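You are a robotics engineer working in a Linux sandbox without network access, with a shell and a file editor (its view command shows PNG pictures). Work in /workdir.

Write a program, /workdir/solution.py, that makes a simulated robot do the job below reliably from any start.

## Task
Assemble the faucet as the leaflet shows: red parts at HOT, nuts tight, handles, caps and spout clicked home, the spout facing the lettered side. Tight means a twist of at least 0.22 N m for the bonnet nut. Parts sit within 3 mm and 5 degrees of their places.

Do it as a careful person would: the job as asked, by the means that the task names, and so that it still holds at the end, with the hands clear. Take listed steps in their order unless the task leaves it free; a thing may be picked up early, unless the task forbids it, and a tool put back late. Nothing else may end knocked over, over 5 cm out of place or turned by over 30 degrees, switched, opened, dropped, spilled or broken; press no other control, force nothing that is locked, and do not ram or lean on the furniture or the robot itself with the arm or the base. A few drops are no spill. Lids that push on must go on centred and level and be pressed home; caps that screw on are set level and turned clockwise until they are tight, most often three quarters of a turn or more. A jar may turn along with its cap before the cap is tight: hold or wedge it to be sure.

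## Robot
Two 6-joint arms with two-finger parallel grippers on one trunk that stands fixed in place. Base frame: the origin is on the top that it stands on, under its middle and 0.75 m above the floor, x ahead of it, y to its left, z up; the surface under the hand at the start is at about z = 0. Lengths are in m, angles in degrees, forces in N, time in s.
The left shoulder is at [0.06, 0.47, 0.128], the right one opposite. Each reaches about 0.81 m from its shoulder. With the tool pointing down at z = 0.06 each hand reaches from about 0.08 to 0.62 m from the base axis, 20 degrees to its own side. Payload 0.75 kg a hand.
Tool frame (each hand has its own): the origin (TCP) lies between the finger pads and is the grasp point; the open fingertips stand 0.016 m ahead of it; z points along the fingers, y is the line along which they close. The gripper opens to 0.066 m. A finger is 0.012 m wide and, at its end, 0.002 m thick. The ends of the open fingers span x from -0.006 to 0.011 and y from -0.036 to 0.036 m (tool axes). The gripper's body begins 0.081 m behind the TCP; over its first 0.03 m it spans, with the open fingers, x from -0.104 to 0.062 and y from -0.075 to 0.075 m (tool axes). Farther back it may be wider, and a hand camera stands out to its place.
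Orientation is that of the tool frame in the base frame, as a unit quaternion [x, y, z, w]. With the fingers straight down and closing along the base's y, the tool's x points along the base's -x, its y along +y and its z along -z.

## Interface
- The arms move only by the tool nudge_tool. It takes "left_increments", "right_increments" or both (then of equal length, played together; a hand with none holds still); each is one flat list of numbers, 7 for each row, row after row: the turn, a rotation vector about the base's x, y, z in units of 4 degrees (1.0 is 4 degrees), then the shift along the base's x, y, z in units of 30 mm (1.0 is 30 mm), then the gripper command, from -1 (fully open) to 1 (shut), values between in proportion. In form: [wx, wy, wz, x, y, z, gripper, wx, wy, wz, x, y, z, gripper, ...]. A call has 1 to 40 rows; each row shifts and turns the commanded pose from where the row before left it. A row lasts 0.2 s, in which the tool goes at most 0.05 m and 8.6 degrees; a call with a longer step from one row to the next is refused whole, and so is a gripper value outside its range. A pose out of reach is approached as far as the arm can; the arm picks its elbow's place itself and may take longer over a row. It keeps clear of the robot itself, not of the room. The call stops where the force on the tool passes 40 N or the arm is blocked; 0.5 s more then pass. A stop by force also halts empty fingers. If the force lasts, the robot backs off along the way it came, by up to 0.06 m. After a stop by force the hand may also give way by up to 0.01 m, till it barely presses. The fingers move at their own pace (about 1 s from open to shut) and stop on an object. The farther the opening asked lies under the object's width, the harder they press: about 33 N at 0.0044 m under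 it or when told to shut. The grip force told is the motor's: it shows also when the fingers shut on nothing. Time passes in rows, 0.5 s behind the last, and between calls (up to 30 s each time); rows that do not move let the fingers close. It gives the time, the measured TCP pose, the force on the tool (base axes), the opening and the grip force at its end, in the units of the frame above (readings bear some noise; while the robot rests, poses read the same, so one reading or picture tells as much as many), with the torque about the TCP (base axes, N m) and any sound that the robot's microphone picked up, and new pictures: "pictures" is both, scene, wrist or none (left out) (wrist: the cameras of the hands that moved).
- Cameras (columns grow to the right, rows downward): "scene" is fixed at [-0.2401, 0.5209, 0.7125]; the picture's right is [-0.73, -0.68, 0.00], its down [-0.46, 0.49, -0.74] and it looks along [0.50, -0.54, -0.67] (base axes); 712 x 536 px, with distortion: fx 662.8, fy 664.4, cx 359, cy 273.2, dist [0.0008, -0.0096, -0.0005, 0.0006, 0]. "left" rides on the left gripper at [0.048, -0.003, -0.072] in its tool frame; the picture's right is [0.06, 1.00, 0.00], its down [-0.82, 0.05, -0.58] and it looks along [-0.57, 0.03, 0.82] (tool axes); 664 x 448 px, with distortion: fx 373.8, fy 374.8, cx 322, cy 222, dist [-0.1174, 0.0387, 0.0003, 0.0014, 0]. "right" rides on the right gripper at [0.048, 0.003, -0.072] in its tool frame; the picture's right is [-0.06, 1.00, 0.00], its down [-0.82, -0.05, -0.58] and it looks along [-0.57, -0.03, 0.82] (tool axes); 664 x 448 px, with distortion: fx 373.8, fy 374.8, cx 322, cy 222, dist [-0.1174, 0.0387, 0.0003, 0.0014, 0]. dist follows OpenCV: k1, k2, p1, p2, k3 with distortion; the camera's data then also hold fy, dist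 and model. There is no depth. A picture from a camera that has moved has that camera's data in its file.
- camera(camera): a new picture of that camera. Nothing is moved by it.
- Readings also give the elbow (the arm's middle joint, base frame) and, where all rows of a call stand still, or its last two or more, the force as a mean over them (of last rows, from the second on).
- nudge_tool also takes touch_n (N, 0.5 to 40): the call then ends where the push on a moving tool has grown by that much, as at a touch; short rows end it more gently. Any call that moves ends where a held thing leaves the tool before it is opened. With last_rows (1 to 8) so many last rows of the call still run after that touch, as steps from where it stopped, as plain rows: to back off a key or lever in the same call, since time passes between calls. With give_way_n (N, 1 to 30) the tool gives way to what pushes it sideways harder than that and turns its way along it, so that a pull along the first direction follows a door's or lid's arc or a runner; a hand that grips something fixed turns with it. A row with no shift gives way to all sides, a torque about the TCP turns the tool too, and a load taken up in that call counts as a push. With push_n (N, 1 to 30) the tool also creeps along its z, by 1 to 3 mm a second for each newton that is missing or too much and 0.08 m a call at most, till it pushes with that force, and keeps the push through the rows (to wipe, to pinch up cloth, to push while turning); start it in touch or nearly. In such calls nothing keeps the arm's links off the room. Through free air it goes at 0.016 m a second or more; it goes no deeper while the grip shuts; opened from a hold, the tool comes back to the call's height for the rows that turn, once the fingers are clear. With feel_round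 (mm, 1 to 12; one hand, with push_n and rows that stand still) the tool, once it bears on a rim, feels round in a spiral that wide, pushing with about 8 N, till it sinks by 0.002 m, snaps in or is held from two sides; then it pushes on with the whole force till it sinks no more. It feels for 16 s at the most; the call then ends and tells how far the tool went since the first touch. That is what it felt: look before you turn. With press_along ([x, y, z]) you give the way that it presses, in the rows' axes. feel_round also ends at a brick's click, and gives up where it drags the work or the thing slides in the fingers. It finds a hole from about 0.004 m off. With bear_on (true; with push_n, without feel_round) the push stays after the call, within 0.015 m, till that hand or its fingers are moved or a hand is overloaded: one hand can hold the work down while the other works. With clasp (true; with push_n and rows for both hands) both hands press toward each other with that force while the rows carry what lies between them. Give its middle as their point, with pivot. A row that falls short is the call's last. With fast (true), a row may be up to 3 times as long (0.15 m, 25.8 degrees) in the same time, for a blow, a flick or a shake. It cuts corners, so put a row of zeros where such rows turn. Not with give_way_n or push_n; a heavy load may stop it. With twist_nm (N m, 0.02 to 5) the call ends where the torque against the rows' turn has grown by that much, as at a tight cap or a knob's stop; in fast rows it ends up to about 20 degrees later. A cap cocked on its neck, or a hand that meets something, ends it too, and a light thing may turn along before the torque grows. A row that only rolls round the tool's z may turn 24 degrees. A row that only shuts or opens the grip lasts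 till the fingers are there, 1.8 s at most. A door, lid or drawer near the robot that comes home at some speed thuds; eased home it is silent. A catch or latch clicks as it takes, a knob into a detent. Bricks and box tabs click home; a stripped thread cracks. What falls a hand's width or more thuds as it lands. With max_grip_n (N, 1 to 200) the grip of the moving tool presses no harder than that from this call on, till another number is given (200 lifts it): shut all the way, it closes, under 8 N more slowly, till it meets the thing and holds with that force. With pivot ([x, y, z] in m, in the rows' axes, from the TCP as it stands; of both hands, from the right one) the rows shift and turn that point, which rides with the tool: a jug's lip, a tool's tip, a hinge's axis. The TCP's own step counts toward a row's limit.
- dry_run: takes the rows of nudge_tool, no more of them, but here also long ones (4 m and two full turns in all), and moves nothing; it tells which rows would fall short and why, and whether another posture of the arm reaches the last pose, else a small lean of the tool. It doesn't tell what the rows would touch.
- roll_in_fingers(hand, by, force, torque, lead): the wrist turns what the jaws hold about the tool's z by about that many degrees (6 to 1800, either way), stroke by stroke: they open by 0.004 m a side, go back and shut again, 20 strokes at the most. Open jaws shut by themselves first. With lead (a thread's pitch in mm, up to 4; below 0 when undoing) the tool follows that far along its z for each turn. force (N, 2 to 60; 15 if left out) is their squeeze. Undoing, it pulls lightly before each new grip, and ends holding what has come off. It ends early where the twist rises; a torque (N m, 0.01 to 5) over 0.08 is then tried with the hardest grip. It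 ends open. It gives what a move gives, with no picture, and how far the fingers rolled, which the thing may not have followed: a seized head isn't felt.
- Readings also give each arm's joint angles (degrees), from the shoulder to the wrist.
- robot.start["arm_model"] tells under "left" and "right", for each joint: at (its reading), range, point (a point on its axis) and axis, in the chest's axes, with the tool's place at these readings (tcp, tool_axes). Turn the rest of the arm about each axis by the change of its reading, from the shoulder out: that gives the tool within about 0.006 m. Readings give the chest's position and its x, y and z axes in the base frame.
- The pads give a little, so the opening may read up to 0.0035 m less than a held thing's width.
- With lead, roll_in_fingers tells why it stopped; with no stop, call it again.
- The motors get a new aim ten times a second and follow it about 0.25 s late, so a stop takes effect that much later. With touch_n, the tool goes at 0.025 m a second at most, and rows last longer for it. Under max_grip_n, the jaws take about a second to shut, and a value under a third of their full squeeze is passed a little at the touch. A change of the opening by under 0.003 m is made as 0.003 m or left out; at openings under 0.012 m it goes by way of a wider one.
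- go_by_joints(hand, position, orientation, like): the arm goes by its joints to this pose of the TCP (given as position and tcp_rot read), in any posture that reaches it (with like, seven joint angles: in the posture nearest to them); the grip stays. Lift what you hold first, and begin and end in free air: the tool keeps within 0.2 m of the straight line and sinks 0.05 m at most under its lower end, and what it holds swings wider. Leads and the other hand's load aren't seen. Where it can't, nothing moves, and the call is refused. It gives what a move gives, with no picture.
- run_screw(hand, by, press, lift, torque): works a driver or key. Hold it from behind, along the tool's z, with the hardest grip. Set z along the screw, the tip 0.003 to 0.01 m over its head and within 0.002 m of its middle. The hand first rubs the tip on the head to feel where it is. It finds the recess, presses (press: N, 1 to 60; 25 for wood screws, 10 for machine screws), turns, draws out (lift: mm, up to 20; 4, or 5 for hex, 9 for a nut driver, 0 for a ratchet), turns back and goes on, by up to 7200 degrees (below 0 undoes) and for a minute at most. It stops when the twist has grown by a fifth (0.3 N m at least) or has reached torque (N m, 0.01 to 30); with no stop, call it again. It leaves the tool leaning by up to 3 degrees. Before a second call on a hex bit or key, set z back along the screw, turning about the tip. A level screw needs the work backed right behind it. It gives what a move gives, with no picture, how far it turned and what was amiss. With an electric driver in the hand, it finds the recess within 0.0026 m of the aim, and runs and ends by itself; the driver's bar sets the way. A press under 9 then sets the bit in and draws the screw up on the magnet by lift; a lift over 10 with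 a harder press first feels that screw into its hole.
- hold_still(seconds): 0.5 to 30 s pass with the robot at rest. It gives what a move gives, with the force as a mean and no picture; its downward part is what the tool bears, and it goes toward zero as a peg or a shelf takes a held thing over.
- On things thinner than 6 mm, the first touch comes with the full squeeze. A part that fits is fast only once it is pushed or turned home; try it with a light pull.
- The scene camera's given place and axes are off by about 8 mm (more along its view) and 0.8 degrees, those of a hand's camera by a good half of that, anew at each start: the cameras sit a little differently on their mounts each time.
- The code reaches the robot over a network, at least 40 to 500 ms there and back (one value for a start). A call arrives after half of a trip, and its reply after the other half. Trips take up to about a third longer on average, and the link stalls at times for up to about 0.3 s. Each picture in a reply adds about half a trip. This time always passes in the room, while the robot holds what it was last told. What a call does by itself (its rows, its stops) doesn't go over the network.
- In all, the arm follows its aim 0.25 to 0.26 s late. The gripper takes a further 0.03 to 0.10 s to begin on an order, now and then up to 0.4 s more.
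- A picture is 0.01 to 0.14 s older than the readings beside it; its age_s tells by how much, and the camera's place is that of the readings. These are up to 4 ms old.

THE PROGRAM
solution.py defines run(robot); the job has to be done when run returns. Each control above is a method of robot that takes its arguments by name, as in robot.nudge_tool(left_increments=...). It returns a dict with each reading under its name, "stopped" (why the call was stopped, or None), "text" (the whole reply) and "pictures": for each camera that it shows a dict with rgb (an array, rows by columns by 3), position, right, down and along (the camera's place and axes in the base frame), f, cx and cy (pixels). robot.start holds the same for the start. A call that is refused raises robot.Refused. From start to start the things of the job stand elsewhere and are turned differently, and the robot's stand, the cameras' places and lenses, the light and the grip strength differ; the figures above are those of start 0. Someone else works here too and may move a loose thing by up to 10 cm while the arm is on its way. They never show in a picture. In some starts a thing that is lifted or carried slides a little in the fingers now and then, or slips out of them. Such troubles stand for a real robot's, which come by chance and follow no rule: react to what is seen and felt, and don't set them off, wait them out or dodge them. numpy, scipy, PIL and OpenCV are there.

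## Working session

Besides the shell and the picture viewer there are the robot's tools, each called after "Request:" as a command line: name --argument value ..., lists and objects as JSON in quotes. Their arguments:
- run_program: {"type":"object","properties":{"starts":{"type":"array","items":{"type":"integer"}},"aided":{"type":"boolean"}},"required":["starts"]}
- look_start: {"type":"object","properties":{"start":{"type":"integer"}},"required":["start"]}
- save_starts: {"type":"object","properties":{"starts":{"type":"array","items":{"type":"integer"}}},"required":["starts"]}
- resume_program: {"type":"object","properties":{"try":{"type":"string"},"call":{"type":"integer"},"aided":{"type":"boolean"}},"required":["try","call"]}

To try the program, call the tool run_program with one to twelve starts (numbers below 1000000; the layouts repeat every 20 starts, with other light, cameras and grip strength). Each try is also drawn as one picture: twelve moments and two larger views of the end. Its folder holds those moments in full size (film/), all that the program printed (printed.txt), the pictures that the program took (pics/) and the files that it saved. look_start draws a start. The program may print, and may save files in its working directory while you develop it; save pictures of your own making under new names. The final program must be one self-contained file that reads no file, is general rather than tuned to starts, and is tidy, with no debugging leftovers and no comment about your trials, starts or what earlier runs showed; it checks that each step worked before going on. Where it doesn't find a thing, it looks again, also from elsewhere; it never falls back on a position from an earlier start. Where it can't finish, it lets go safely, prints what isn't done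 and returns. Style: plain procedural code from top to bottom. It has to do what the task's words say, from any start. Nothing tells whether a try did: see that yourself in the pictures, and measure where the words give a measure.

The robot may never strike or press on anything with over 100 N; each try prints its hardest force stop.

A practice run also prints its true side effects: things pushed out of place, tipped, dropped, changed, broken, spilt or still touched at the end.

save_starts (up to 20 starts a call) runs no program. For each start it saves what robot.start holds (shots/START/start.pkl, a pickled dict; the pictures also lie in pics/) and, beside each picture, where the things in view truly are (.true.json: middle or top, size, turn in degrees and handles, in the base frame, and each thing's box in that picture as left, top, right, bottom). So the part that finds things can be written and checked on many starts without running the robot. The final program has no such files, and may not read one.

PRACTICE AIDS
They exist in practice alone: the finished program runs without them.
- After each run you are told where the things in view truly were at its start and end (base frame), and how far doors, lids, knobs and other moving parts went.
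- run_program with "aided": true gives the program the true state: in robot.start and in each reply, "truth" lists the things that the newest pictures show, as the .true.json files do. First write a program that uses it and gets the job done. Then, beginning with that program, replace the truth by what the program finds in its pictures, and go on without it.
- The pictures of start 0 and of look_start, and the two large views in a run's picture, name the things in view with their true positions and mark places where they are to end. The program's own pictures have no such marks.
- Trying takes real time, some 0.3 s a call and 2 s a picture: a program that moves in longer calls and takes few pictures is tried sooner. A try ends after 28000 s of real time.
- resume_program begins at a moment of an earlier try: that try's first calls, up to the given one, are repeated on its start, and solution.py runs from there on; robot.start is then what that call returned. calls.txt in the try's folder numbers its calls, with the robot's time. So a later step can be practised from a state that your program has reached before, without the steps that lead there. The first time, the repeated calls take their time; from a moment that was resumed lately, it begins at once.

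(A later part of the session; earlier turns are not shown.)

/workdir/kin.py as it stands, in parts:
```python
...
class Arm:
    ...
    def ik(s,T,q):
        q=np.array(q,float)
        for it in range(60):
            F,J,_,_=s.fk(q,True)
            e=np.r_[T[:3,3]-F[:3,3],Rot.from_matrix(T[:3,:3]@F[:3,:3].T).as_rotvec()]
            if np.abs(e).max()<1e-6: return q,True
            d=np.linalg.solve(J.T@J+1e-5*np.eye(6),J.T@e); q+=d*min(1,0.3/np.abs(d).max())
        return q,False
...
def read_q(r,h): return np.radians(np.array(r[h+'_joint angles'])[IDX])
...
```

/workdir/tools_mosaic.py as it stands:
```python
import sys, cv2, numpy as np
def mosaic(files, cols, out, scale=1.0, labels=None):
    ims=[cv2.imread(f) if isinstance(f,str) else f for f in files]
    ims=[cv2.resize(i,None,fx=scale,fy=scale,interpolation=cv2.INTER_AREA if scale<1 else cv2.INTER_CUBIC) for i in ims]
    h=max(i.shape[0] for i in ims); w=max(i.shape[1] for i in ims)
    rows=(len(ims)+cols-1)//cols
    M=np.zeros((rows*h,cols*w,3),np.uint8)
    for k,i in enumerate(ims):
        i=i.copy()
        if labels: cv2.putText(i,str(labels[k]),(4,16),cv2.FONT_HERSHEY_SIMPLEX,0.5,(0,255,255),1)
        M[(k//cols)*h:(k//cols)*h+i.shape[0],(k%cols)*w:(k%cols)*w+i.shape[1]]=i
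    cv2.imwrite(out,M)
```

Request:
run_program --starts '[0,2,6,11]' --aided true

```text
start 0: the program ran to its end; ended at 186 s after 100 calls; force stops 0; side effects: none; picture: runs/003_start0/film.png
truly, at the start (base frame, m): faucet body middle [0.26, -0.02, 0.04], turned -90.0 degrees; hot valve middle [0.354, 0.219, 0.035], turned -68.0 degrees; bell cover middle [0.415, 0.171, 0.026], turned -165.0 degrees; cold valve middle [0.185, 0.178, 0.035], turned 103.0 degrees; bell cover middle [0.158, 0.317, 0.024], turned -9.0 degrees; spout sleeve middle [0.206, -0.391, 0.02], turned -83.0 degrees; bonnet nut middle [0.279, 0.159, 0.016], turned 32.0 degrees; cross handle middle [0.268, -0.214, 0.021], turned 102.0 degrees; hot index cap middle [0.174, -0.305, 0.015], turned -168.0 degrees; bonnet nut middle [0.285, 0.235, 0.016], turned -23.0 degrees; cross handle middle [0.319, -0.381, 0.021], turned -112.0 degrees; cold index cap middle [0.15, -0.238, 0.007], turned 45.0 degrees; gooseneck spout middle [0.388, -0.277, 0.104], turned 1.0 degrees; faucet valve board middle [0.295, 0.27, 0.004], turned -90.0 degrees; faucet leaflet middle [0.565, -0.023, 0.133], turned -90.0 degrees; faucet trim board middle [0.298, -0.304, 0.015], turned -89.0 degrees
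truly, at the end (base frame, m): faucet body middle [0.26, -0.02, 0.04], turned -90.0 degrees; hot valve middle [0.354, 0.219, 0.035], turned -68.0 degrees; bell cover middle [0.415, 0.171, 0.026], turned -165.0 degrees; cold valve middle [0.185, 0.178, 0.035], turned 103.0 degrees; bell cover middle [0.158, 0.317, 0.024], turned -9.0 degrees; spout sleeve middle [0.206, -0.391, 0.02], turned -83.0 degrees; bonnet nut middle [0.279, 0.159, 0.016], turned 32.0 degrees; cross handle middle [0.268, -0.214, 0.021], turned 102.0 degrees; hot index cap middle [0.174, -0.305, 0.015], turned -168.0 degrees; bonnet nut middle [0.285, 0.235, 0.016], turned -23.0 degrees; cross handle middle [0.319, -0.381, 0.021], turned -112.0 degrees; cold index cap middle [0.15, -0.238, 0.007], turned 45.0 degrees; gooseneck spout middle [0.388, -0.277, 0.104], turned 1.0 degrees; faucet valve board middle [0.295, 0.27, 0.004], turned -90.0 degrees; faucet trim board middle [0.298, -0.304, 0.015], turned -89.0 degrees; faucet leaflet middle [0.565, -0.023, 0.133], turned -90.0 degrees
5  -2.1    5.03  21.37]
left [0.3201 0.0962 0.2145] -135.89076572315992 [ 2.73 -6.51 -2.91  4.93  4.74 21.65]
left [0.2208 0.0029 0.1676] -19.955495519519495 [ 4.74 -6.46 -3.17 -8.41 -0.12 20.05]
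left [0.2107 0.0601 0.195 ] -15.981140829868288 [  5.54  -9.99 -13.51  -0.98   4.09  21.86]
left [0.2501 0.0332 0.1565] -16.23784141121662 [ 3.63 -4.53 -2.33 -4.76  1.73 21.39]
left [ 0.2538 -0.0002  0.1891] 52.64528264747534 [ 1.8  -6.29 -4.08  3.07 -1.44 21.71]
left [0.2404 0.0318 0.1282] -13.839817436963607 [ 5.45 -8.15  0.36 -2.34 -4.86 21.6 ]
left [0.22   0.133  0.2029] -57.15993680125338 [  3.66 -10.82  -9.72  -1.21   5.26  21.58]
left [0.2732 0.0239 0.2092] 51.525333388087844 [ 2.71 -4.73 -5.59  4.81  1.32 21.66]
right [ 0.2479 -0.0157  0.1665] -69.005177807191 [-0.89 -2.37  3.21 -1.06 -0.94  0.35]
right [ 0.2309 -0.0595  0.1676] 20.013015941463905 [ 0.39  1.8  -6.28 -0.79  0.33 -0.32]
right [ 0.2217 -0.0774  0.188 ] -50.79340622198105 [-0.46 -1.28 -8.69 -2.49 -0.13 -0.04]
right [ 0.2505 -0.1092  0.148 ] -10.754520802250248 [-2.52  1.08  0.54 -0.7  -0.05 -0.15]
right [ 0.1916 -0.0893  0.1578] 19.3408725483998 [ 3.66 -4.81  3.92  1.89  0.78 -2.85]
right [ 0.2119 -0.0729  0.1959] -29.706541214448322 [ 4.   -4.2   3.62  1.26 -1.07 -2.15]
right [ 0.2435 -0.1229  0.1534] 29.317965028871654 [ 4.73 -1.33 -5.32 -0.3   2.05 -2.83]
right [ 0.2577 -0.1412  0.1318] 17.73614152497946 [ 4.43 -1.43 -4.9  -0.25  2.31 -2.43]
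right [ 0.243  -0.0545  0.1265] -44.4938085439627 [ 4.4  -6.22  2.42  0.66 -0.26 -2.71]
right [ 0.2505 -0.0105  0.1419] -29.574401113296837 [ 4.88 -3.73  1.33  1.02 -0.62 -3.31]
right [ 0.2526 -0.0215  0.1888] -26.464421081480985 [ 4.59 -1.78  1.61  0.84 -0.66 -3.06]
right [ 0.2101 -0.1699  0.1871] 38.89445071927794 [ 6.73 -0.69 -0.36 -0.12  2.75 -2.55]
right [ 0.1939 -0.0132  0.2054] -28.222719340678708 [ 6.59 -4.01  2.47  1.11 -0.75 -2.63]
right [ 0.277  -0.0532  0.1354] -58.23933251125155 [ 6.21 -1.68  7.55 -0.05 -1.09 -2.49]
right [ 0.2361 -0.1054  0.1883] -18.13810574574368 [ 7.81 -0.16 -6.24 -0.45  1.1  -3.4 ]
right [ 0.246  -0.0974  0.1767] 54.282596021426016 [ 5.54 -5.22  3.54 -0.07  2.15 -2.95]
right [ 0.2136 -0.0496  0.1653] -10.301126448478783 [ 6.6  -4.87  1.74  1.24 -0.54 -2.12]
right [ 0.2381 -0.0574  0.1947] 13.723985519829256 [ 5.6  -2.14 -9.33 -0.64  0.92 -3.18]
right [ 0.1915 -0.0895  0.2267] 31.998168626742412 [ 8.62  0.49 -6.56 -0.71  2.06 -2.92]
right [ 0.2018 -0.1857  0.2048] 65.24298025876743 [ 7.05  0.53  0.13  0.09  2.64 -2.45]

start 2: the program ran to its end; ended at 180 s after 100 calls; force stops 0; side effects: none; picture: runs/003_start2/film.png
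truly, at the start (base frame, m): faucet body middle [0.31, -0.07, 0.04], turned -90.0 degrees; hot valve middle [0.426, 0.242, 0.035], turned -157.0 degrees; bell cover middle [0.221, 0.191, 0.026], turned -163.0 degrees; cold valve middle [0.362, 0.224, 0.035], turned 146.0 degrees; bell cover middle [0.256, 0.281, 0.026], turned 6.0 degrees; spout sleeve middle [0.221, -0.33, 0.017], turned 49.0 degrees; bonnet nut middle [0.355, 0.128, 0.016], turned -19.0 degrees; cross handle middle [0.351, -0.303, 0.021], turned 174.0 degrees; hot index cap middle [0.277, -0.334, 0.015], turned -92.0 degrees; bonnet nut middle [0.329, 0.297, 0.016], turned 18.0 degrees; cross handle middle [0.362, -0.439, 0.021], turned -45.0 degrees; cold index cap middle [0.237, -0.252, 0.015], turned 41.0 degrees; gooseneck spout middle [0.452, -0.332, 0.104], turned -2.0 degrees; faucet valve board middle [0.345, 0.228, 0.004], turned -83.0 degrees; faucet trim board middle [0.361, -0.352, 0.015], turned -92.0 degrees; faucet leaflet middle [0.617, -0.045, 0.133], turned -91.0 degrees
truly, at the end (base frame, m): faucet body middle [0.31, -0.07, 0.04], turned -90.0 degrees; bell cover middle [0.221, 0.191, 0.026], turned -163.0 degrees; cold valve middle [0.362, 0.224, 0.035], turned 146.0 degrees; bell cover middle [0.256, 0.281, 0.026], turned 6.0 degrees; spout sleeve middle [0.221, -0.33, 0.017], turned 49.0 degrees; bonnet nut middle [0.355, 0.128, 0.016], turned -19.0 degrees; cross handle middle [0.351, -0.303, 0.021], turned 174.0 degrees; hot index cap middle [0.277, -0.334, 0.015], turned -92.0 degrees; bonnet nut middle [0.329, 0.297, 0.016], turned 18.0 degrees; cross handle middle [0.362, -0.439, 0.021], turned -45.0 degrees; cold index cap middle [0.237, -0.252, 0.015],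 turned 41.0 degrees; gooseneck spout middle [0.452, -0.332, 0.104], turned -2.0 degrees; faucet valve board middle [0.345, 0.228, 0.004], turned -83.0 degrees; faucet trim board middle [0.361, -0.352, 0.015], turned -92.0 degrees
[0.2871 0.0702 0.2304] -51.31413133590726 [  1.92  -3.32 -12.54   0.79   1.65  -0.02]
left [ 0.3037 -0.018   0.1577] -3.2736778439519583 [-1.26  2.8  -2.35  0.07 -0.42  0.11]
left [0.26   0.022  0.2351] 43.94569551393161 [  2.26  -1.89 -13.89   2.2   -0.2   -0.04]
left [ 0.2764 -0.001   0.1475] 20.473165474018188 [-0.19  2.39  0.   -0.01 -0.58  0.26]
left [0.3012 0.0528 0.1444] -64.04951253098307 [  0.91   0.34 -14.4    1.03   1.88  -0.02]
left [0.2979 0.0705 0.2089] 15.92899825291849 [  2.31  -0.97 -12.72   1.34   0.17  -0.1 ]
left [ 0.2685 -0.0246  0.1718] 51.525333388087844 [ 1.41  1.    0.53  0.65 -0.83 -0.34]
left [ 0.2785 -0.0238  0.1661] -11.70120720225109 [  1.18  -0.11 -18.38   1.61   0.31   0.05]
right [ 0.2604 -0.108   0.1696] 11.997423073710792 [-0.55 -6.88  3.06  0.11  0.01 -0.63]
right [ 0.2823 -0.1701  0.1437] -3.8152830060582374 [-1.87 -3.73 -3.6  -0.86  0.41  0.25]
right [ 0.3206 -0.1192  0.1397] -55.4283750750751 [-2.68 -2.53  2.54 -0.86 -1.11  0.38]
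right [ 0.2587 -0.1478  0.2237] 30.247559257495055 [ 2.29  2.58 -3.8  -0.49  0.94 -0.45]
right [ 0.312  -0.1098  0.2135] 128.12842597800352 [-1.39 -2.79  3.16 -0.85  1.83 -0.54]
right [ 0.3209 -0.0698  0.1447] -26.24761778630409 [ -1.44  -1.52 -10.42  -1.73   0.08   0.33]
right [ 0.2506 -0.1346  0.2286] 30.82964901239285 [ 0.93  2.81 -4.13 -0.43  0.71 -0.7 ]
right [ 0.2581 -0.1484  0.1984] -33.03602073460085 [-0.31 -1.01 -2.18 -1.59 -0.03 -0.4 ]
right [ 0.3313 -0.0831  0.144 ] -84.63164279071302 [-5.13 -5.08  3.34 -1.75 -0.46  0.01]
right [ 0.2574 -0.0831  0.2199] -26.464421081480985 [-0.87 -2.7  -1.81 -1.02 -0.35 -0.36]
right [ 0.3084 -0.1649  0.1396] -40.953131960738986 [-3.61 -4.21 -3.27 -1.74  0.06 -0.38]
right [ 0.2493 -0.1167  0.2065] 40.85201115038252 [-1.5  -5.43  3.07  0.54  0.32 -0.28]
right [ 0.2732 -0.086   0.1595] -50.7384614965257 [-2.82 -4.94  4.33 -1.11 -0.74  0.53]
right [ 0.3042 -0.1888  0.2114] 30.382991424715627 [-0.99 -1.69 -5.27 -0.53  1.2  -0.6 ]
right [ 0.3045 -0.0788  0.1741] -12.89137604490589 [-2.14 -5.36  3.27 -0.35 -0.47 -0.16]
right [ 0.2668 -0.1393  0.1782] 4.887688047380649 [ 0.25 -1.75 -4.17 -0.81  0.19 -0.42]
right [ 0.3001 -0.1335  0.1382] -31.069532641691723 [-3.9  -4.54  5.32 -0.43 -1.06  0.41]
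right [ 0.2435 -0.0766  0.1997] -24.29670578930952 [ 0.35 -1.94 -4.42 -1.83 -0.35 -0.1 ]
right [ 0.3019 -0.1921  0.1974] 60.93861297918937 [-2.33 -4.4  -1.6  -0.02  1.85 -0.27]
right [ 0.3038 -0.1116  0.1348] 30.744926308374104 [-5.03 -8.54  4.4   0.44 -0.1  -0.16]

start 6: the program ran to its end; ended at 207 s after 100 calls; force stops 0; side effects: none; picture: runs/003_start6/film.png
truly, at the start (base frame, m): faucet body middle [0.321, 0.036, 0.04], turned -89.0 degrees; hot valve middle [0.329, 0.414, 0.035], turned 99.0 degrees; bell cover middle [0.439, 0.446, 0.026], turned -114.0 degrees; cold valve middle [0.416, 0.331, 0.035], turned -164.0 degrees; bell cover middle [0.245, 0.389, 0.026], turned -49.0 degrees; spout sleeve middle [0.289, -0.39, 0.02], turned 112.0 degrees; bonnet nut middle [0.309, 0.236, 0.016], turned 91.0 degrees; cross handle middle [0.356, -0.216, 0.021], turned -93.0 degrees; hot index cap middle [0.196, -0.225, 0.007], turned -20.0 degrees; bonnet nut middle [0.333, 0.291, 0.016], turned 83.0 degrees; cross handle middle [0.352, -0.311, 0.021], turned -93.0 degrees; cold index cap middle [0.284, -0.206, 0.015], turned 131.0 degrees; gooseneck spout middle [0.444, -0.266, 0.104], turned -3.0 degrees; faucet valve board middle [0.344, 0.33, 0.004], turned -88.0 degrees; faucet trim board middle [0.353, -0.286, 0.015], turned -93.0 degrees; faucet leaflet middle [0.601, 0.031, 0.133], turned -90.0 degrees
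truly, at the end (base frame, m): faucet body middle [0.321, 0.036, 0.04], turned -89.0 degrees; hot valve middle [0.329, 0.414, 0.035], turned 99.0 degrees; bell cover middle [0.439, 0.446, 0.026], turned -114.0 degrees; cold valve middle [0.416, 0.331, 0.035], turned -164.0 degrees; bell cover middle [0.245, 0.389, 0.026], turned -49.0 degrees; spout sleeve middle [0.289, -0.39, 0.02], turned 112.0 degrees; bonnet nut middle [0.309, 0.236, 0.016], turned 91.0 degrees; cross handle middle [0.356, -0.216, 0.021], turned -93.0 degrees; hot index cap middle [0.196, -0.225, 0.007], turned -20.0 degrees; bonnet nut middle [0.333, 0.291, 0.016], turned 83.0 degrees; cross handle middle [0.352, -0.311, 0.021], turned -93.0 degrees; cold index cap middle [0.284, -0.206, 0.015], turned 131.0 degrees; gooseneck spout middle [0.444, -0.266, 0.104], turned -3.0 degrees; faucet valve board middle [0.344, 0.33, 0.004], turned -88.0 degrees; faucet trim board middle [0.353, -0.286, 0.015], turned -93.0 degrees
[0.2981 0.1762 0.2304] -51.31413133590726 [  0.22  -2.92 -12.44   0.9    1.6   -0.02]
left [0.3215 0.0733 0.1369] -42.364804665427236 [ 0.77  1.55 -2.8   0.13  0.17 -0.21]
left [0.3147 0.088  0.1577] -3.2736778439519583 [  1.44  -0.5  -14.65   1.58   0.78  -0.31]
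left [0.2981 0.0453 0.1551] 43.94569551393161 [-0.09  0.95 -2.18  0.85 -0.27 -0.26]
left [0.3122 0.1588 0.1444] -64.04951253098307 [  1.51  -1.96 -10.9    0.58   1.35   0.14]
left [0.3089 0.1765 0.2089] 15.92899825291849 [ 3.51 -1.17 -9.02  1.39  0.39 -0.26]
left [0.2795 0.0814 0.1718] 51.525333388087844 [-0.39  1.5  -1.87  0.82 -0.37 -0.19]
left [0.2895 0.0822 0.1661] -11.70120720225109 [  0.68  -1.21 -12.78   1.64   0.53   0.04]
right [ 0.2714 -0.002   0.1696] 11.997423073710792 [-0.25 -5.38  3.36  0.33  0.15 -0.52]
right [ 0.2933 -0.0641  0.1437] -3.8152830060582374 [-3.57 -0.83 -8.3  -1.08  0.75  0.49]
right [ 0.3316 -0.0132  0.1397] -55.4283750750751 [-3.68 -3.13  4.14 -0.61 -1.11  0.35]
right [ 0.2697 -0.0418  0.2237] 30.247559257495055 [  1.79  -0.12 -10.2   -0.72   1.35  -0.12]
right [ 0.323  -0.0038  0.2135] 128.12842597800352 [-1.49 -2.79  0.66 -1.3   2.3  -0.39]
right [ 0.3187 -0.0852  0.1318] 17.73614152497946 [-1.97 -3.43 -8.   -0.81  1.13  0.22]
right [ 0.2842 -0.0512  0.1695] -17.303147767096604 [-1.81 -5.63  4.18  0.35 -0.75  0.05]
right [ 0.2711 -0.1139  0.1871] 38.89445071927794 [-0.87 -1.49 -3.26 -0.36  1.47  0.22]
right [ 0.297  -0.0221  0.2049] 12.568340693264531 [-0.37 -5.26  3.86  0.43 -0.19 -0.38]
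right [ 0.3051 -0.0352  0.1381] -23.89485480081462 [ -0.2   -2.9  -11.03  -1.19   0.49   0.24]
right [0.2545 0.0294 0.1997] -24.29670578930952 [ -0.55  -3.24 -13.72  -1.89  -0.     0.04]
right [ 0.3119 -0.1014  0.1797] 60.93861297918937 [-0.83 -0.65 -5.31 -0.69  1.97  0.02]
right [ 0.3259 -0.0085  0.1342] 103.8312287435939 [-1.51 -5.11  5.31 -0.34  2.16 -0.44]
right [ 0.2875 -0.0277  0.1899] 57.15580126233213 [  0.02  -1.01 -12.83  -1.17   2.16   0.35]
right [0.2773 0.0213 0.1795] -57.411372670767975 [-1.36 -4.91  5.84 -1.05 -0.82  0.21]
right [ 0.2496 -0.0113  0.2186] -0.47711510781564925 [ -2.14  -0.81 -10.03  -1.26   0.12   0.02]
right [ 0.2742 -0.0464  0.1778] -41.85522799737328 [-1.54 -2.95 -6.98 -1.99 -0.19  0.23]
right [ 0.2988 -0.0784  0.2328] 40.23150786194982 [-2.56 -4.82  8.56  0.94  0.67 -0.21]
right [ 0.2856 -0.0628  0.2142] 18.454979739572863 [ 0.27 -2.25 -6.03 -0.88  1.13  0.19]
right [ 0.3408 -0.0046  0.1435] -36.8726408490002 [-2.72 -5.07 10.81  0.04 -1.37 -0.14]

start 11: the program ran to its end; ended at 192 s after 100 calls; force stops 0; side effects: none; picture: runs/003_start11/film.png
truly, at the start (base frame, m): faucet body middle [0.31, -0.12, 0.04], turned -90.0 degrees; hot valve middle [0.338, 0.035, 0.028], turned -156.0 degrees; bell cover middle [0.408, 0.073, 0.026], turned 83.0 degrees; cold valve middle [0.238, 0.243, 0.035], turned 144.0 degrees; bell cover middle [0.239, 0.074, 0.026], turned -145.0 degrees; spout sleeve middle [0.205, -0.528, 0.017], turned 176.0 degrees; bonnet nut middle [0.313, 0.105, 0.016], turned -8.0 degrees; cross handle middle [0.366, -0.36, 0.021], turned 89.0 degrees; hot index cap middle [0.3, -0.416, 0.015], turned 179.0 degrees; bonnet nut middle [0.342, 0.244, 0.016], turned 153.0 degrees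; cross handle middle [0.358, -0.483, 0.021], turned -77.0 degrees; cold index cap middle [0.225, -0.335, 0.015], turned 135.0 degrees; gooseneck spout middle [0.435, -0.385, 0.104], turned 0.0 degrees; faucet valve board middle [0.338, 0.174, 0.004], turned -87.0 degrees; faucet leaflet middle [0.614, -0.048, 0.133], turned -91.0 degrees; faucet trim board middle [0.345, -0.41, 0.015], turned -90.0 degrees
truly, at the end (base frame, m): faucet body middle [0.31, -0.12, 0.04], turned -90.0 degrees; hot valve middle [0.338, 0.035, 0.028], turned -156.0 degrees; bell cover middle [0.408, 0.073, 0.026], turned 83.0 degrees; cold valve middle [0.238, 0.243, 0.035], turned 144.0 degrees; bell cover middle [0.239, 0.074, 0.026], turned -145.0 degrees; spout sleeve middle [0.205, -0.528, 0.017], turned 176.0 degrees; bonnet nut middle [0.313, 0.105, 0.016], turned -8.0 degrees; cross handle middle [0.366, -0.36, 0.021], turned 89.0 degrees; hot index cap middle [0.3, -0.416, 0.015], turned 179.0 degrees; bonnet nut middle [0.342, 0.244, 0.016], turned 153.0 degrees; cross handle middle [0.358, -0.483, 0.021], turned -77.0 degrees; cold index cap middle [0.225, -0.335, 0.015], turned 135.0 degrees; gooseneck spout middle [0.435, -0.385, 0.104], turned 0.0 degrees; faucet valve board middle [0.338, 0.174, 0.004], turned -87.0 degrees; faucet trim board middle [0.345, -0.41, 0.015], turned -90.0 degrees
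93794 [-0.91  3.32 -0.16  0.04  0.02  0.01]
left [ 0.2737 -0.0202  0.1586] -23.277458447462102 [ 2.88  1.14 -1.67 -0.58  0.   -0.26]
left [ 0.3027 -0.0538  0.1334] -113.30370648713094 [-1.81  3.64  2.51  0.27  1.37  0.02]
left [ 0.2832 -0.0227  0.1429] 17.033862579774706 [  1.13   2.12 -17.58   1.74   0.03  -0.36]
left [ 0.3016 -0.0088  0.1288] -31.950420104950872 [-2.38  4.66 -0.99 -0.27  0.31 -0.1 ]
left [0.2196 0.033  0.2099] -6.9697533482409995 [  0.17  -0.29 -10.93   1.48   0.31  -0.25]
 STOPPED stopped in row 6 (left hand): the arm was blocked; the commanded pose is now the measured one
right [ 0.3174 -0.1391  0.1595] 145.71908192889305 [ -5.91 -56.29  11.51  -0.66   1.76  -0.63]
right [ 0.3004 -0.1837  0.1599] 60.36498682977316 [ -2.59 -53.29   4.34   0.06   1.66   0.14]
right [ 0.2257 -0.1077  0.2153] -43.333034942575026 [ -4.67 -57.4   10.05  -0.46  -0.6   -0.26]
right [ 0.2481 -0.1538  0.2021] -14.445204821616791 [ -3.14 -52.34   6.57  -0.43  -0.64  -0.37]
right [ 0.3373 -0.189   0.1298] 0.9937747493348752 [ -7.03 -55.79  10.25   0.03  -0.52  -0.72]
right [ 0.2861 -0.2067  0.1514] 47.44469508305434 [ -3.63 -56.13   7.09   0.11   1.68  -0.81]
right [ 0.3094 -0.1433  0.1282] -54.92128660433363 [ -6.   -59.41  11.33  -0.58  -0.86  -0.26]
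right [ 0.2787 -0.1787  0.1366] -51.29224719830331 [ -2.83 -58.12   4.77  -1.44   0.09  -0.5 ]
right [ 0.2546 -0.2257  0.2034] 62.34759270071237 [ -2.72 -55.5    7.41   0.24   1.37  -0.37]
right [ 0.2709 -0.2332  0.2242] 28.799167491789547 [ -6.08 -58.44  10.31   0.67   0.17   0.16]
right [ 0.3149 -0.1146  0.1367] -11.927019498504045 [ -5.06 -59.64  10.07   0.32  -0.63  -0.36]
right [ 0.3056 -0.197   0.227 ] 2.629076958606632 [ -1.84 -53.13   2.24  -0.23   0.89  -0.43]
right [ 0.3025 -0.197   0.1403] -46.576224935080006 [ -1.81 -57.52   6.26  -1.08   0.09  -0.45]
right [ 0.293  -0.1454  0.1258] -41.92248655390258 [ -3.37 -58.94  10.52  -0.22  -0.89  -0.31]
right [ 0.3106 -0.1476  0.1392] -8.635301295490592 [ -5.59 -58.71   9.99   0.04  -0.54  -0.79]
right [ 0.2552 -0.1529  0.2248] -4.032501700576063 [ -0.08 -55.91   4.05  -0.56   0.48  -0.21]
right [ 0.3069 -0.1673  0.1621] 129.51607639980995 [ -5.03 -55.44   4.39  -1.33   2.37  -0.41]
right [ 0.2342 -0.1889  0.1867] 11.106931688556912 [ -3.89 -54.39   9.26  -0.06   0.15   0.01]
right [ 0.2766 -0.1483  0.1955] -40.29673431702794 [ -7.85 -57.94  11.16  -0.29  -1.12   0.06]
right [ 0.2885 -0.2331  0.2323] -53.90042349534514 [ -2.16 -55.61   9.05  -0.7   -0.15  -0.43]
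```

```bash
ls /workdir/runs
```

```text
002_start0
003_start0
003_start11
003_start2
003_start6
```

```bash
cd /workdir; python3 - <<'E'
import pickle,numpy as np,re,collections
from dev import *
seen=collections.Counter()
for s in ['002_start0','003_start0','003_start2','003_start6','003_start11'][1:]:
    L=pickle.load(open(f'runs/{s}/log.pkl','rb'))
    for i,d in enumerate(L):
        ex=[l for l in d['text'].split('\n') if not re.match(r'(t|left_|right_|chest|(left|right) joints allow)',l)]
        if ex: print(s,i,ex, d['stopped'])
st=pickle.load(open('shots/2/start.pkl','rb'))
L=pickle.load(open(f'runs/003_start2/log.pkl','rb'))
for h in ['left']:
    a=Arm(st,h); prev=None
    for d in L[1:56]:
        q=read_q(d,h); qc=a.ik(d['cmd'][h],q)[0]
        if prev is None: prev=qc
        print(d['tag'],np.degrees(qc-prev).round(1),np.degrees(q-qc).round(2),d[h+'_contact_force'],d[h+'_ft_torque']); prev=qc
E
```

```text
003_start0 62 ["left hand out of reach, approached as far as the arm can: row 19 (row 19: the arm would meet the robot's body; short by 0.002 m and 5.0 degrees)"] None
003_start0 84 ["right hand out of reach, approached as far as the arm can: row 6 (row 6: the arm would meet the robot's body; short by 0.006 m and 3.0 degrees)"] None
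003_start11 79 ['stops so far: 1', 'stopped in row 6 (left hand): the arm was blocked; the commanded pose is now the measured one'] stopped in row 6 (left hand): the arm was blocked; the commanded pose is now the measured one
003_start11 80 ['stops so far: 1'] None
003_start11 81 ['stops so far: 1'] None
003_start11 82 ['stops so far: 1'] None
003_start11 83 ['stops so far: 1'] None
003_start11 84 ['stops so far: 1'] None
003_start11 85 ['stops so far: 1'] None
003_start11 86 ['stops so far: 1'] None
003_start11 87 ['stops so far: 1'] None
003_start11 88 ['stops so far: 1'] None
003_start11 89 ['stops so far: 1'] None
003_start11 90 ['stops so far: 1'] None
003_start11 91 ['stops so far: 1'] None
003_start11 92 ['stops so far: 1'] None
003_start11 93 ['stops so far: 1'] None
003_start11 94 ['stops so far: 1'] None
003_start11 95 ['stops so far: 1'] None
003_start11 96 ['stops so far: 1'] None
003_start11 97 ['stops so far: 1'] None
003_start11 98 ['stops so far: 1'] None
003_start11 99 ['stops so far: 1'] None
003_start11 100 ['stops so far: 1'] None
 [0. 0. 0. 0. 0. 0.] [-0.35  0.84 -1.4  -0.04  0.92 -0.41] [1.4, -1.9, 1.3] [0.07, 0.0, 0.03]
 [-10.4   5.1  10.6  -0.  -15.7 -10.4] [ 0.01 -1.26 -0.37  0.26  0.79 -0.13] [-0.2, -0.3, 1.1] [0.07, 0.06, 0.0]
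tri [-0. -0.  0.  0. -0. -0.] [-0.09 -1.26 -0.17  0.26  0.59 -0.13] [-0.4, -0.6, 1.3] [0.07, 0.05, 0.0]
tri [0.3 0.3 0.3 0.3 0.3 0.3] [-0.09 -1.26 -0.17 -0.04  0.29 -0.23] [0.5, 0.0, 1.0] [0.01, 0.0, 0.01]
tri [0.3 0.3 0.3 0.3 0.3 0.3] [-0.29 -1.16 -0.17 -0.04  0.09 -0.53] [0.3, 1.0, 1.1] [-0.05, -0.07, 0.01]
tri [0.3 0.3 0.3 0.3 0.3 0.3] [-0.19 -1.06 -0.27  0.06  0.09 -0.13] [0.5, 0.5, -0.3] [-0.06, -0.1, 0.01]
tri [0.3 0.3 0.3 0.3 0.3 0.3] [-0.39 -1.26 -0.17  0.06  0.09 -0.33] [-0.1, 0.5, 1.0] [-0.04, -0.07, -0.01]
tri [0.3 0.3 0.3 0.3 0.3 0.3] [-0.29 -1.36 -0.07  0.06  0.19 -0.53] [0.0, -0.7, 0.5] [-0.02, -0.08, 0.0]
tri [0.3 0.3 0.3 0.3 0.3 0.3] [-0.39 -1.56 -0.07  0.16  0.19 -0.23] [0.8, 0.4, 1.6] [-0.07, -0.1, 0.01]
tri [0.3 0.3 0.3 0.3 0.3 0.3] [-0.09 -1.66 -0.07 -0.14  0.29  0.07] [0.0, -0.3, -0.2] [-0.04, -0.04, 0.0]
tri [-0.3 -0.3 -0.3 -0.3 -0.3 -0.3] [ 0.21 -1.36  0.23  0.16  0.69  0.37] [-1.2, 0.2, -0.8] [-0.03, -0.03, 0.01]
tri [-0.3 -0.3 -0.3 -0.3 -0.3 -0.3] [ 0.01 -1.06  0.43  0.36  0.79  0.17] [-1.9, 1.6, -0.6] [0.04, 0.05, 0.04]
tri [-0.3 -0.3 -0.3 -0.3 -0.3 -0.3] [ 0.01 -0.76  0.43  0.26  0.79 -0.13] [-1.3, 0.8, -0.7] [0.06, 0.08, -0.01]
tri [-0.3 -0.3 -0.3 -0.3 -0.3 -0.3] [ 0.11 -0.46  0.53  0.16  0.59  0.17] [-0.6, -0.6, -0.6] [0.07, 0.1, 0.03]
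tri [-0.3 -0.3 -0.3 -0.3 -0.3 -0.3] [ 0.21 -0.16  0.33  0.16  0.69  0.27] [-0.6, 0.3, -1.2] [0.05, 0.05, 0.01]
tri [-0.3 -0.3 -0.3 -0.3 -0.3 -0.3] [0.21 0.04 0.33 0.16 0.79 0.47] [-0.5, 1.0, -1.0] [0.03, 0.1, 0.01]
tri [-0.3 -0.3 -0.3 -0.3 -0.3 -0.3] [ 0.01  0.34  0.43  0.16  0.59 -0.13] [1.2, -0.5, -1.7] [0.06, 0.04, 0.03]
tri [-0.3 -0.3 -0.3 -0.3 -0.3 -0.3] [ 0.01  0.54  0.13  0.16  0.79 -0.03] [-0.5, -0.1, -1.4] [0.0, 0.04, 0.02]
tri [-0.3 -0.3 -0.3 -0.3 -0.3 -0.3] [ 0.01  0.44  0.33  0.26  0.69 -0.03] [0.1, -1.0, -0.8] [0.01, 0.01, 0.03]
tri [-0.3 -0.3 -0.3 -0.3 -0.3 -0.3] [0.11 0.54 0.03 0.26 0.89 0.27] [0.3, -0.7, -0.7] [0.04, 0.04, 0.01]
tri [-0.3 -0.3 -0.3 -0.3 -0.3 -0.3] [ 0.11  0.44  0.03  0.26  0.69 -0.03] [0.6, -0.6, -0.1] [0.02, 0.11, -0.01]
tri [-0.3 -0.3 -0.3 -0.3 -0.3 -0.3] [ 0.01  0.24  0.23  0.26  0.59 -0.13] [0.0, -1.0, -1.1] [0.01, 0.09, 0.01]
tri [-0.3 -0.3 -0.3 -0.3 -0.3 -0.3] [-0.09  0.24  0.33  0.46  0.69 -0.23] [0.6, -0.2, -0.6] [0.08, 0.09, 0.01]
tri [-0.3 -0.3 -0.3 -0.3 -0.3 -0.3] [-0.19  0.44  0.23  0.56  0.69 -0.23] [-0.2, -0.3, -0.7] [0.05, 0.08, 0.04]
tri [0.3 0.3 0.3 0.3 0.3 0.3] [-0.39  0.04 -0.07  0.16  0.09 -0.33] [2.2, -1.6, 0.9] [-0.05, 0.0, -0.02]
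tri [0.3 0.3 0.3 0.3 0.3 0.3] [-0.39 -0.26 -0.17  0.26 -0.21 -0.43] [1.6, -1.3, 0.7] [-0.02, -0.03, -0.01]
tri [0.3 0.3 0.3 0.3 0.3 0.3] [-0.19 -0.56 -0.07  0.16 -0.11 -0.33] [0.4, -1.0, 0.2] [-0.01, -0.06, -0.01]
tri [0.3 0.3 0.3 0.3 0.3 0.3] [-0.39 -0.86 -0.37  0.26  0.19 -0.53] [-0.7, -0.3, 0.7] [-0.06, -0.07, 0.03]
tri [0.3 0.3 0.3 0.3 0.3 0.3] [-0.29 -1.06 -0.17  0.26 -0.01 -0.63] [0.4, -0.3, 0.6] [-0.02, -0.06, 0.0]
tri [0.3 0.3 0.3 0.3 0.3 0.3] [-0.29 -1.26 -0.27  0.26  0.29 -0.23] [-0.6, 1.5, 1.0] [-0.03, -0.09, 0.0]
tri [0.3 0.3 0.3 0.3 0.3 0.3] [-0.29 -1.16 -0.37  0.26  0.29 -0.23] [0.5, 0.2, 1.2] [-0.06, -0.06, -0.04]
rnd [ 0.   1.8 -1.4  1.8 -0.8 -0.3] [-0.34 -1.36  0.66 -0.13  0.54 -0.02] [-1.5, 1.3, -0.6] [0.07, 0.07, -0.02]
rnd [-0.7 -0.6  0.6 -2.  -0.7 -0.1] [-0.01 -0.71  0.02  0.45  0.65 -0.14] [0.4, -0.8, 0.7] [0.07, 0.09, 0.01]
rnd [ 2.5 -0.3  1.  -0.7  0.1  2.3] [-0.33 -0.36 -0.13  0.46  0.44 -0.51] [1.2, -1.2, 1.0] [-0.03, 0.02, 0.03]
rnd [-3.7 -0.8 -0.3 -0.9  1.9 -0.5] [ 0.35 -0.37  0.29  0.31  0.12 -0.04] [1.6, -1.0, -1.9] [-0.06, -0.04, -0.02]
rnd [ 0.4  1.2  0.9  2.9 -1.8 -0.2] [-0.18 -1.64 -0.    0.02  0.82  0.06] [0.1, 0.1, 1.1] [0.08, 0.02, 0.03]
rnd [ 0.5 -3.3 -0.2 -0.3  2.6 -2.1] [-0.28 -0.59  0.25  0.28  0.24  0.04] [1.7, -0.7, 0.1] [-0.05, -0.08, 0.02]
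rnd [ 2.5  1.7 -0.2 -2.8 -0.6  2.5] [-0.37 -1.75  0.47  0.57  0.79 -0.61] [-0.7, 1.5, 0.7] [0.06, 0.07, 0.0]
rnd [-0.3 -1.4  0.9  0.6 -1.2 -2.4] [ 0.09 -0.21 -0.27  0.01  1.09  0.4 ] [2.4, -2.0, 0.0] [0.01, 0.03, 0.01]
rnd [-2.9  2.3 -1.8  2.2  1.1  0.5] [-0.11 -1.59  0.71  0.06  0.37 -0.16] [-1.9, 1.8, -0.8] [0.0, -0.07, -0.02]
rnd [ 3.6 -1.6 -0.5 -2.6 -1.6  1.3] [-0.37  0.07  0.4   0.37  0.85 -0.08] [-0.5, 0.0, -1.0] [0.02, 0.08, 0.0]
rnd [-1.6  2.4  1.9  1.2  0.8 -1.6] [-0.13 -1.72  0.23  0.    0.09 -0.2 ] [0.1, -2.0, 1.3] [-0.02, -0.03, -0.02]
rnd [ 1.5 -0.3  0.3  1.6  0.6  2.2] [-0.17 -1.16 -0.03 -0.17  0.4  -0.3 ] [0.3, 1.7, 0.1] [-0.06, -0.05, 0.01]
rnd [-1.9  0.  -2.   0.  -0.3 -3.1] [-0.11 -1.1   0.55  0.19  0.58 -0.13] [-1.1, 2.6, -1.9] [0.05, 0.01, -0.03]
rnd [-1.3 -1.6 -0.3  0.3 -0.5  3.3] [ 0.26  0.17  0.3  -0.2   0.63  0.17] [0.5, -1.0, -0.5] [0.06, 0.03, -0.04]
rnd [ 0.1  2.4  2.1 -1.9  1.  -2.4] [-0.49 -1.51 -0.    0.52  0.12 -0.55] [0.2, -0.1, 0.4] [-0.08, -0.06, 0.06]
rnd [ 2.2 -2.2 -2.2  2.2 -2.5 -0.3] [-0.48  0.57  0.4  -0.06  0.82 -0.24] [-0.5, 0.1, -1.9] [0.12, 0.02, 0.0]
rnd [-1.5  1.3 -0.7 -1.8  1.4  0.7] [-0.34 -0.9   0.43  0.58  0.1  -0.74] [-1.2, 1.3, -2.2] [-0.06, -0.03, 0.01]
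rnd [ 2.  -0.1  2.3 -0.6  1.6 -0.9] [-0.53 -0.69 -0.38  0.21  0.15 -0.24] [0.1, -0.8, 0.9] [-0.08, -0.04, 0.03]
rnd [-3.3 -2.2  0.3  1.1 -2.5  2.8] [ 0.08  0.39 -0.37 -0.12  0.65 -0.34] [2.1, -1.2, 0.6] [0.07, 0.02, -0.03]
rnd [ 0.  -0.  -1.9 -0.1  1.2  0. ] [-0.27  0.24  0.57  0.12  0.08 -0.26] [-0.3, 0.3, -1.6] [-0.03, -0.04, 0.01]
rnd [ 0.3  0.7 -0.4  0.3 -0.8 -2.8] [-0.26 -0.5   0.76  0.07  0.24  0.01] [-1.6, 0.9, -1.5] [0.09, 0.04, 0.0]
rnd [ 1.2  1.3  0.3 -0.9 -1.  -0.7] [-0.61 -1.3   0.41  0.62  0.41 -0.56] [-0.4, -0.1, 0.6] [0.03, 0.06, 0.04]
rnd [ 1.6 -2.5 -0.3  2.3  2.9  1. ] [-0.49  0.49  0.46  0.01  0.17 -0.38] [0.1, 0.5, -1.9] [-0.03, -0.07, 0.01]
rnd [ 0.4  2.2  0.1 -3.4 -1.1 -1. ] [-0.5  -1.35  0.27  0.31  0.62 -0.1 ] [-0.3, 1.7, -0.7] [0.01, 0.07, 0.02]
```

```bash
cd /workdir; cat > vis.py <<'E'
import numpy as np, cv2, pickle, glob
from scipy.spatial.transform import Rotation as Rot
def campose(p):
    T=np.eye(4); T[:3,:3]=Rot.from_matrix(np.array([p['right'],p['down'],p['along']]).T).as_matrix(); T[:3,3]=p['position']; return T
def inv(T):
    I=np.eye(4); I[:3,:3]=T[:3,:3].T; I[:3,3]=-T[:3,:3].T@T[:3,3]; return I
def ap(T,P): return np.asarray(P)@T[:3,:3].T+T[:3,3]
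def proj(p,X):
    z=np.maximum(X[...,2],1e-3); x=X[...,0]/z; y=X[...,1]/z; k1,k2,p1,p2,k3=p['dist']; r=np.minimum(x*x+y*y,2.0); g=1+r*(k1+r*(k2+r*k3))
    return np.stack([p['f']*(x*g+2*p1*x*y+p2*(r+2*x*x))+p['cx'],p['fy']*(y*g+p1*(r+2*y*y)+2*p2*x*y)+p['cy']],-1)
def rays(p,uv):
    K=np.array([[p['f'],0,p['cx']],[0,p['fy'],p['cy']],[0,0,1]])
    n=cv2.undistortPointsIter(np.asarray(uv,float).reshape(-1,1,2),K,np.array(p['dist'],float),None,None,(3,30,1e-9)).reshape(-1,2)
    return np.c_[n,np.ones(len(n))]
def onplane(p,C,uv,z):
    d=rays(p,uv)@C[:3,:3].T; return C[:3,3]+d*((z-C[2,3])/d[:,2])[:,None]
def expm(x):
    T=np.eye(4); T[:3,:3]=Rot.from_rotvec(x[3:]).as_matrix(); T[:3,3]=x[:3]; return T
def logm(T): return np.r_[T[:3,3],Rot.from_matrix(T[:3,:3]).as_rotvec()]
def recs(run):
    return [dict(pickle.load(open(f,'rb')),file=f) for f in sorted(glob.glob(f'/workdir/runs/{run}/rec/*.pkl'))]
def draw(rgb,pts,scale=2,col=(0,255,0),im=None):
    if im is None: im=cv2.resize(rgb[...,::-1].copy(),None,fx=scale,fy=scale,interpolation=cv2.INTER_CUBIC)
    for u,v in pts:
        if np.isfinite(u) and abs(u)<5000 and abs(v)<5000: cv2.circle(im,(int(round((u+.5)*scale-.5)),int(round((v+.5)*scale-.5))),1 if scale>2 else 0,col,-1)
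    return im
E
python3 - <<'E'
from vis import *
from tools_mosaic import mosaic
import numpy as np
R=recs('003_start2')
ims=[];lab=[]
for d in R[1:]:
    for h,p in d['pictures'].items():
        ims.append(p['rgb'][::-1,::-1,::-1].copy()); lab.append(d['file'][-8:-4]+h)
mosaic(ims[::2],5,'tmp/a.png',0.6,lab[::2])
L=pickle.load(open('runs/003_start11/log.pkl','rb'))
for d in L[78:80]: print(d['left_position'],d['left_joint angles'],d['left_contact_force'],d['cmd']['left'][:3,3])
E
```

```text
[0.2193, 0.198, 0.2587] [59.8, -8.1, 0.0, 93.3, -0.2, 94.9, 59.6] [1.1, -1.7, 1.0] [0.22 0.2  0.26]
[0.2224, 0.3168, 0.2579] [43.6, -25.0, 0.0, 108.7, -0.2, 96.8, 43.9] [0.1, 1.9, -2.1] [0.22 0.36 0.26]
```

View /workdir/tmp/a.png

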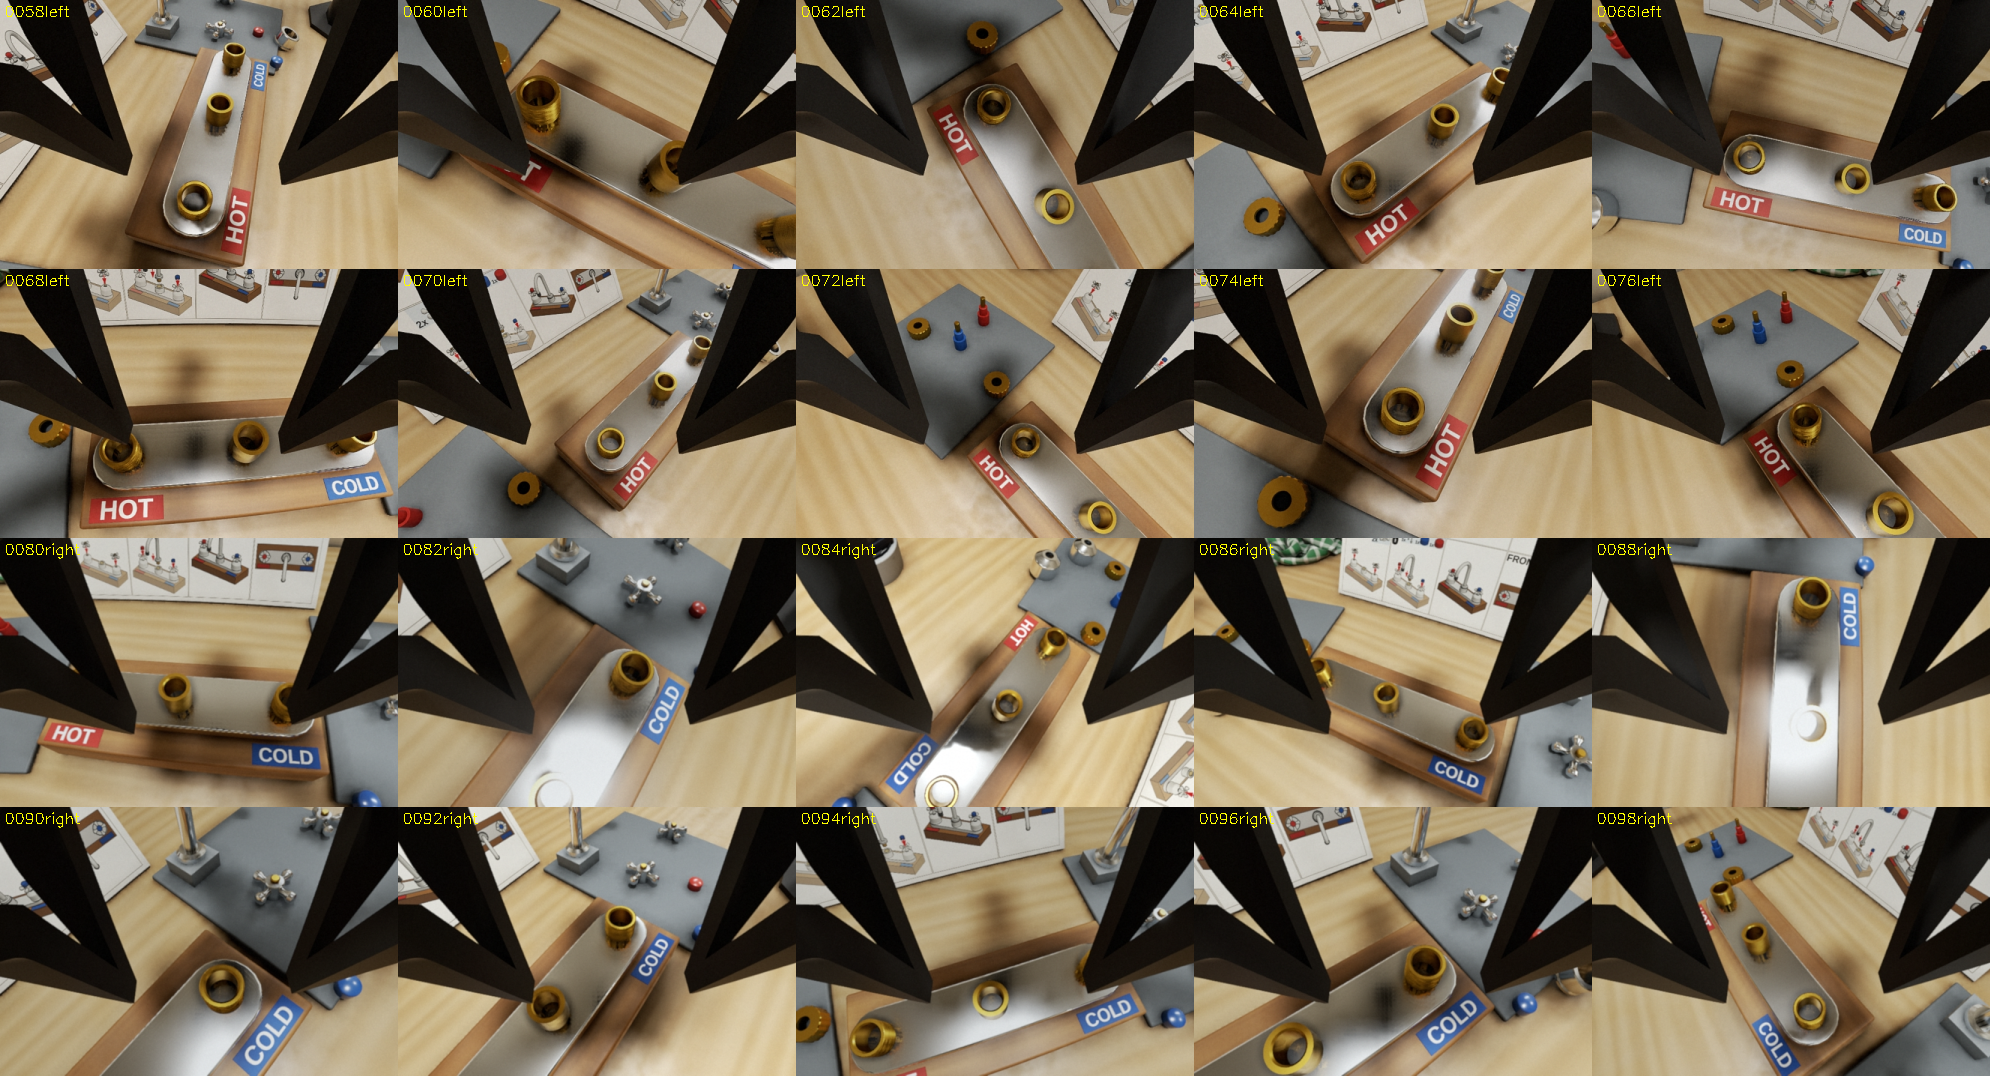

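```bash
cd /workdir; ls runs/003_start11/film; sed -n 78,80p runs/003_start11/calls.txt; python3 - <<'E'
from vis import *
from tools_mosaic import mosaic
import pickle,glob
f=sorted(glob.glob('runs/003_start11/film/*'))
mosaic([f[7],f[8],'shots/15/pics/000_scene.png','shots/17/pics/000_scene.png'],2,'tmp/a.png',1,[f[7],f[8],15,17])
L=pickle.load(open('runs/003_start11/log.pkl','rb'))
for d in L[78:81]: print(d['t'],d['left_elbow'],d['right_position'],d['right_joint angles'])
E
```

```text
00_0s.png
01_11s.png
02_27s.png
03_39s.png
04_57s.png
05_72s.png
06_91s.png
07_105s.png
08_131s.png
09_151s.png
10_179s.png
11_192s.png
78 123.1 s nudge_tool
79 125.0 s nudge_tool
80 131.0 s nudge_tool
123.1 [0.0682, 0.456, 0.433] [0.2185, -0.3608, 0.2644] [34.4, -31.3, 0.0, 112.0, 0.1, 98.9, 34.5]
125.0 [0.0068, 0.52, 0.4249] [0.2193, -0.2476, 0.2491] [54.5, -16.1, 0.0, 103.0, -0.2, 93.2, 54.7]
131.0 [0.0068, 0.52, 0.4249] [0.3115, -0.1954, 0.171] [47.1, 4.4, 0.0, 95.5, 0.8, 81.7, -98.2]
```

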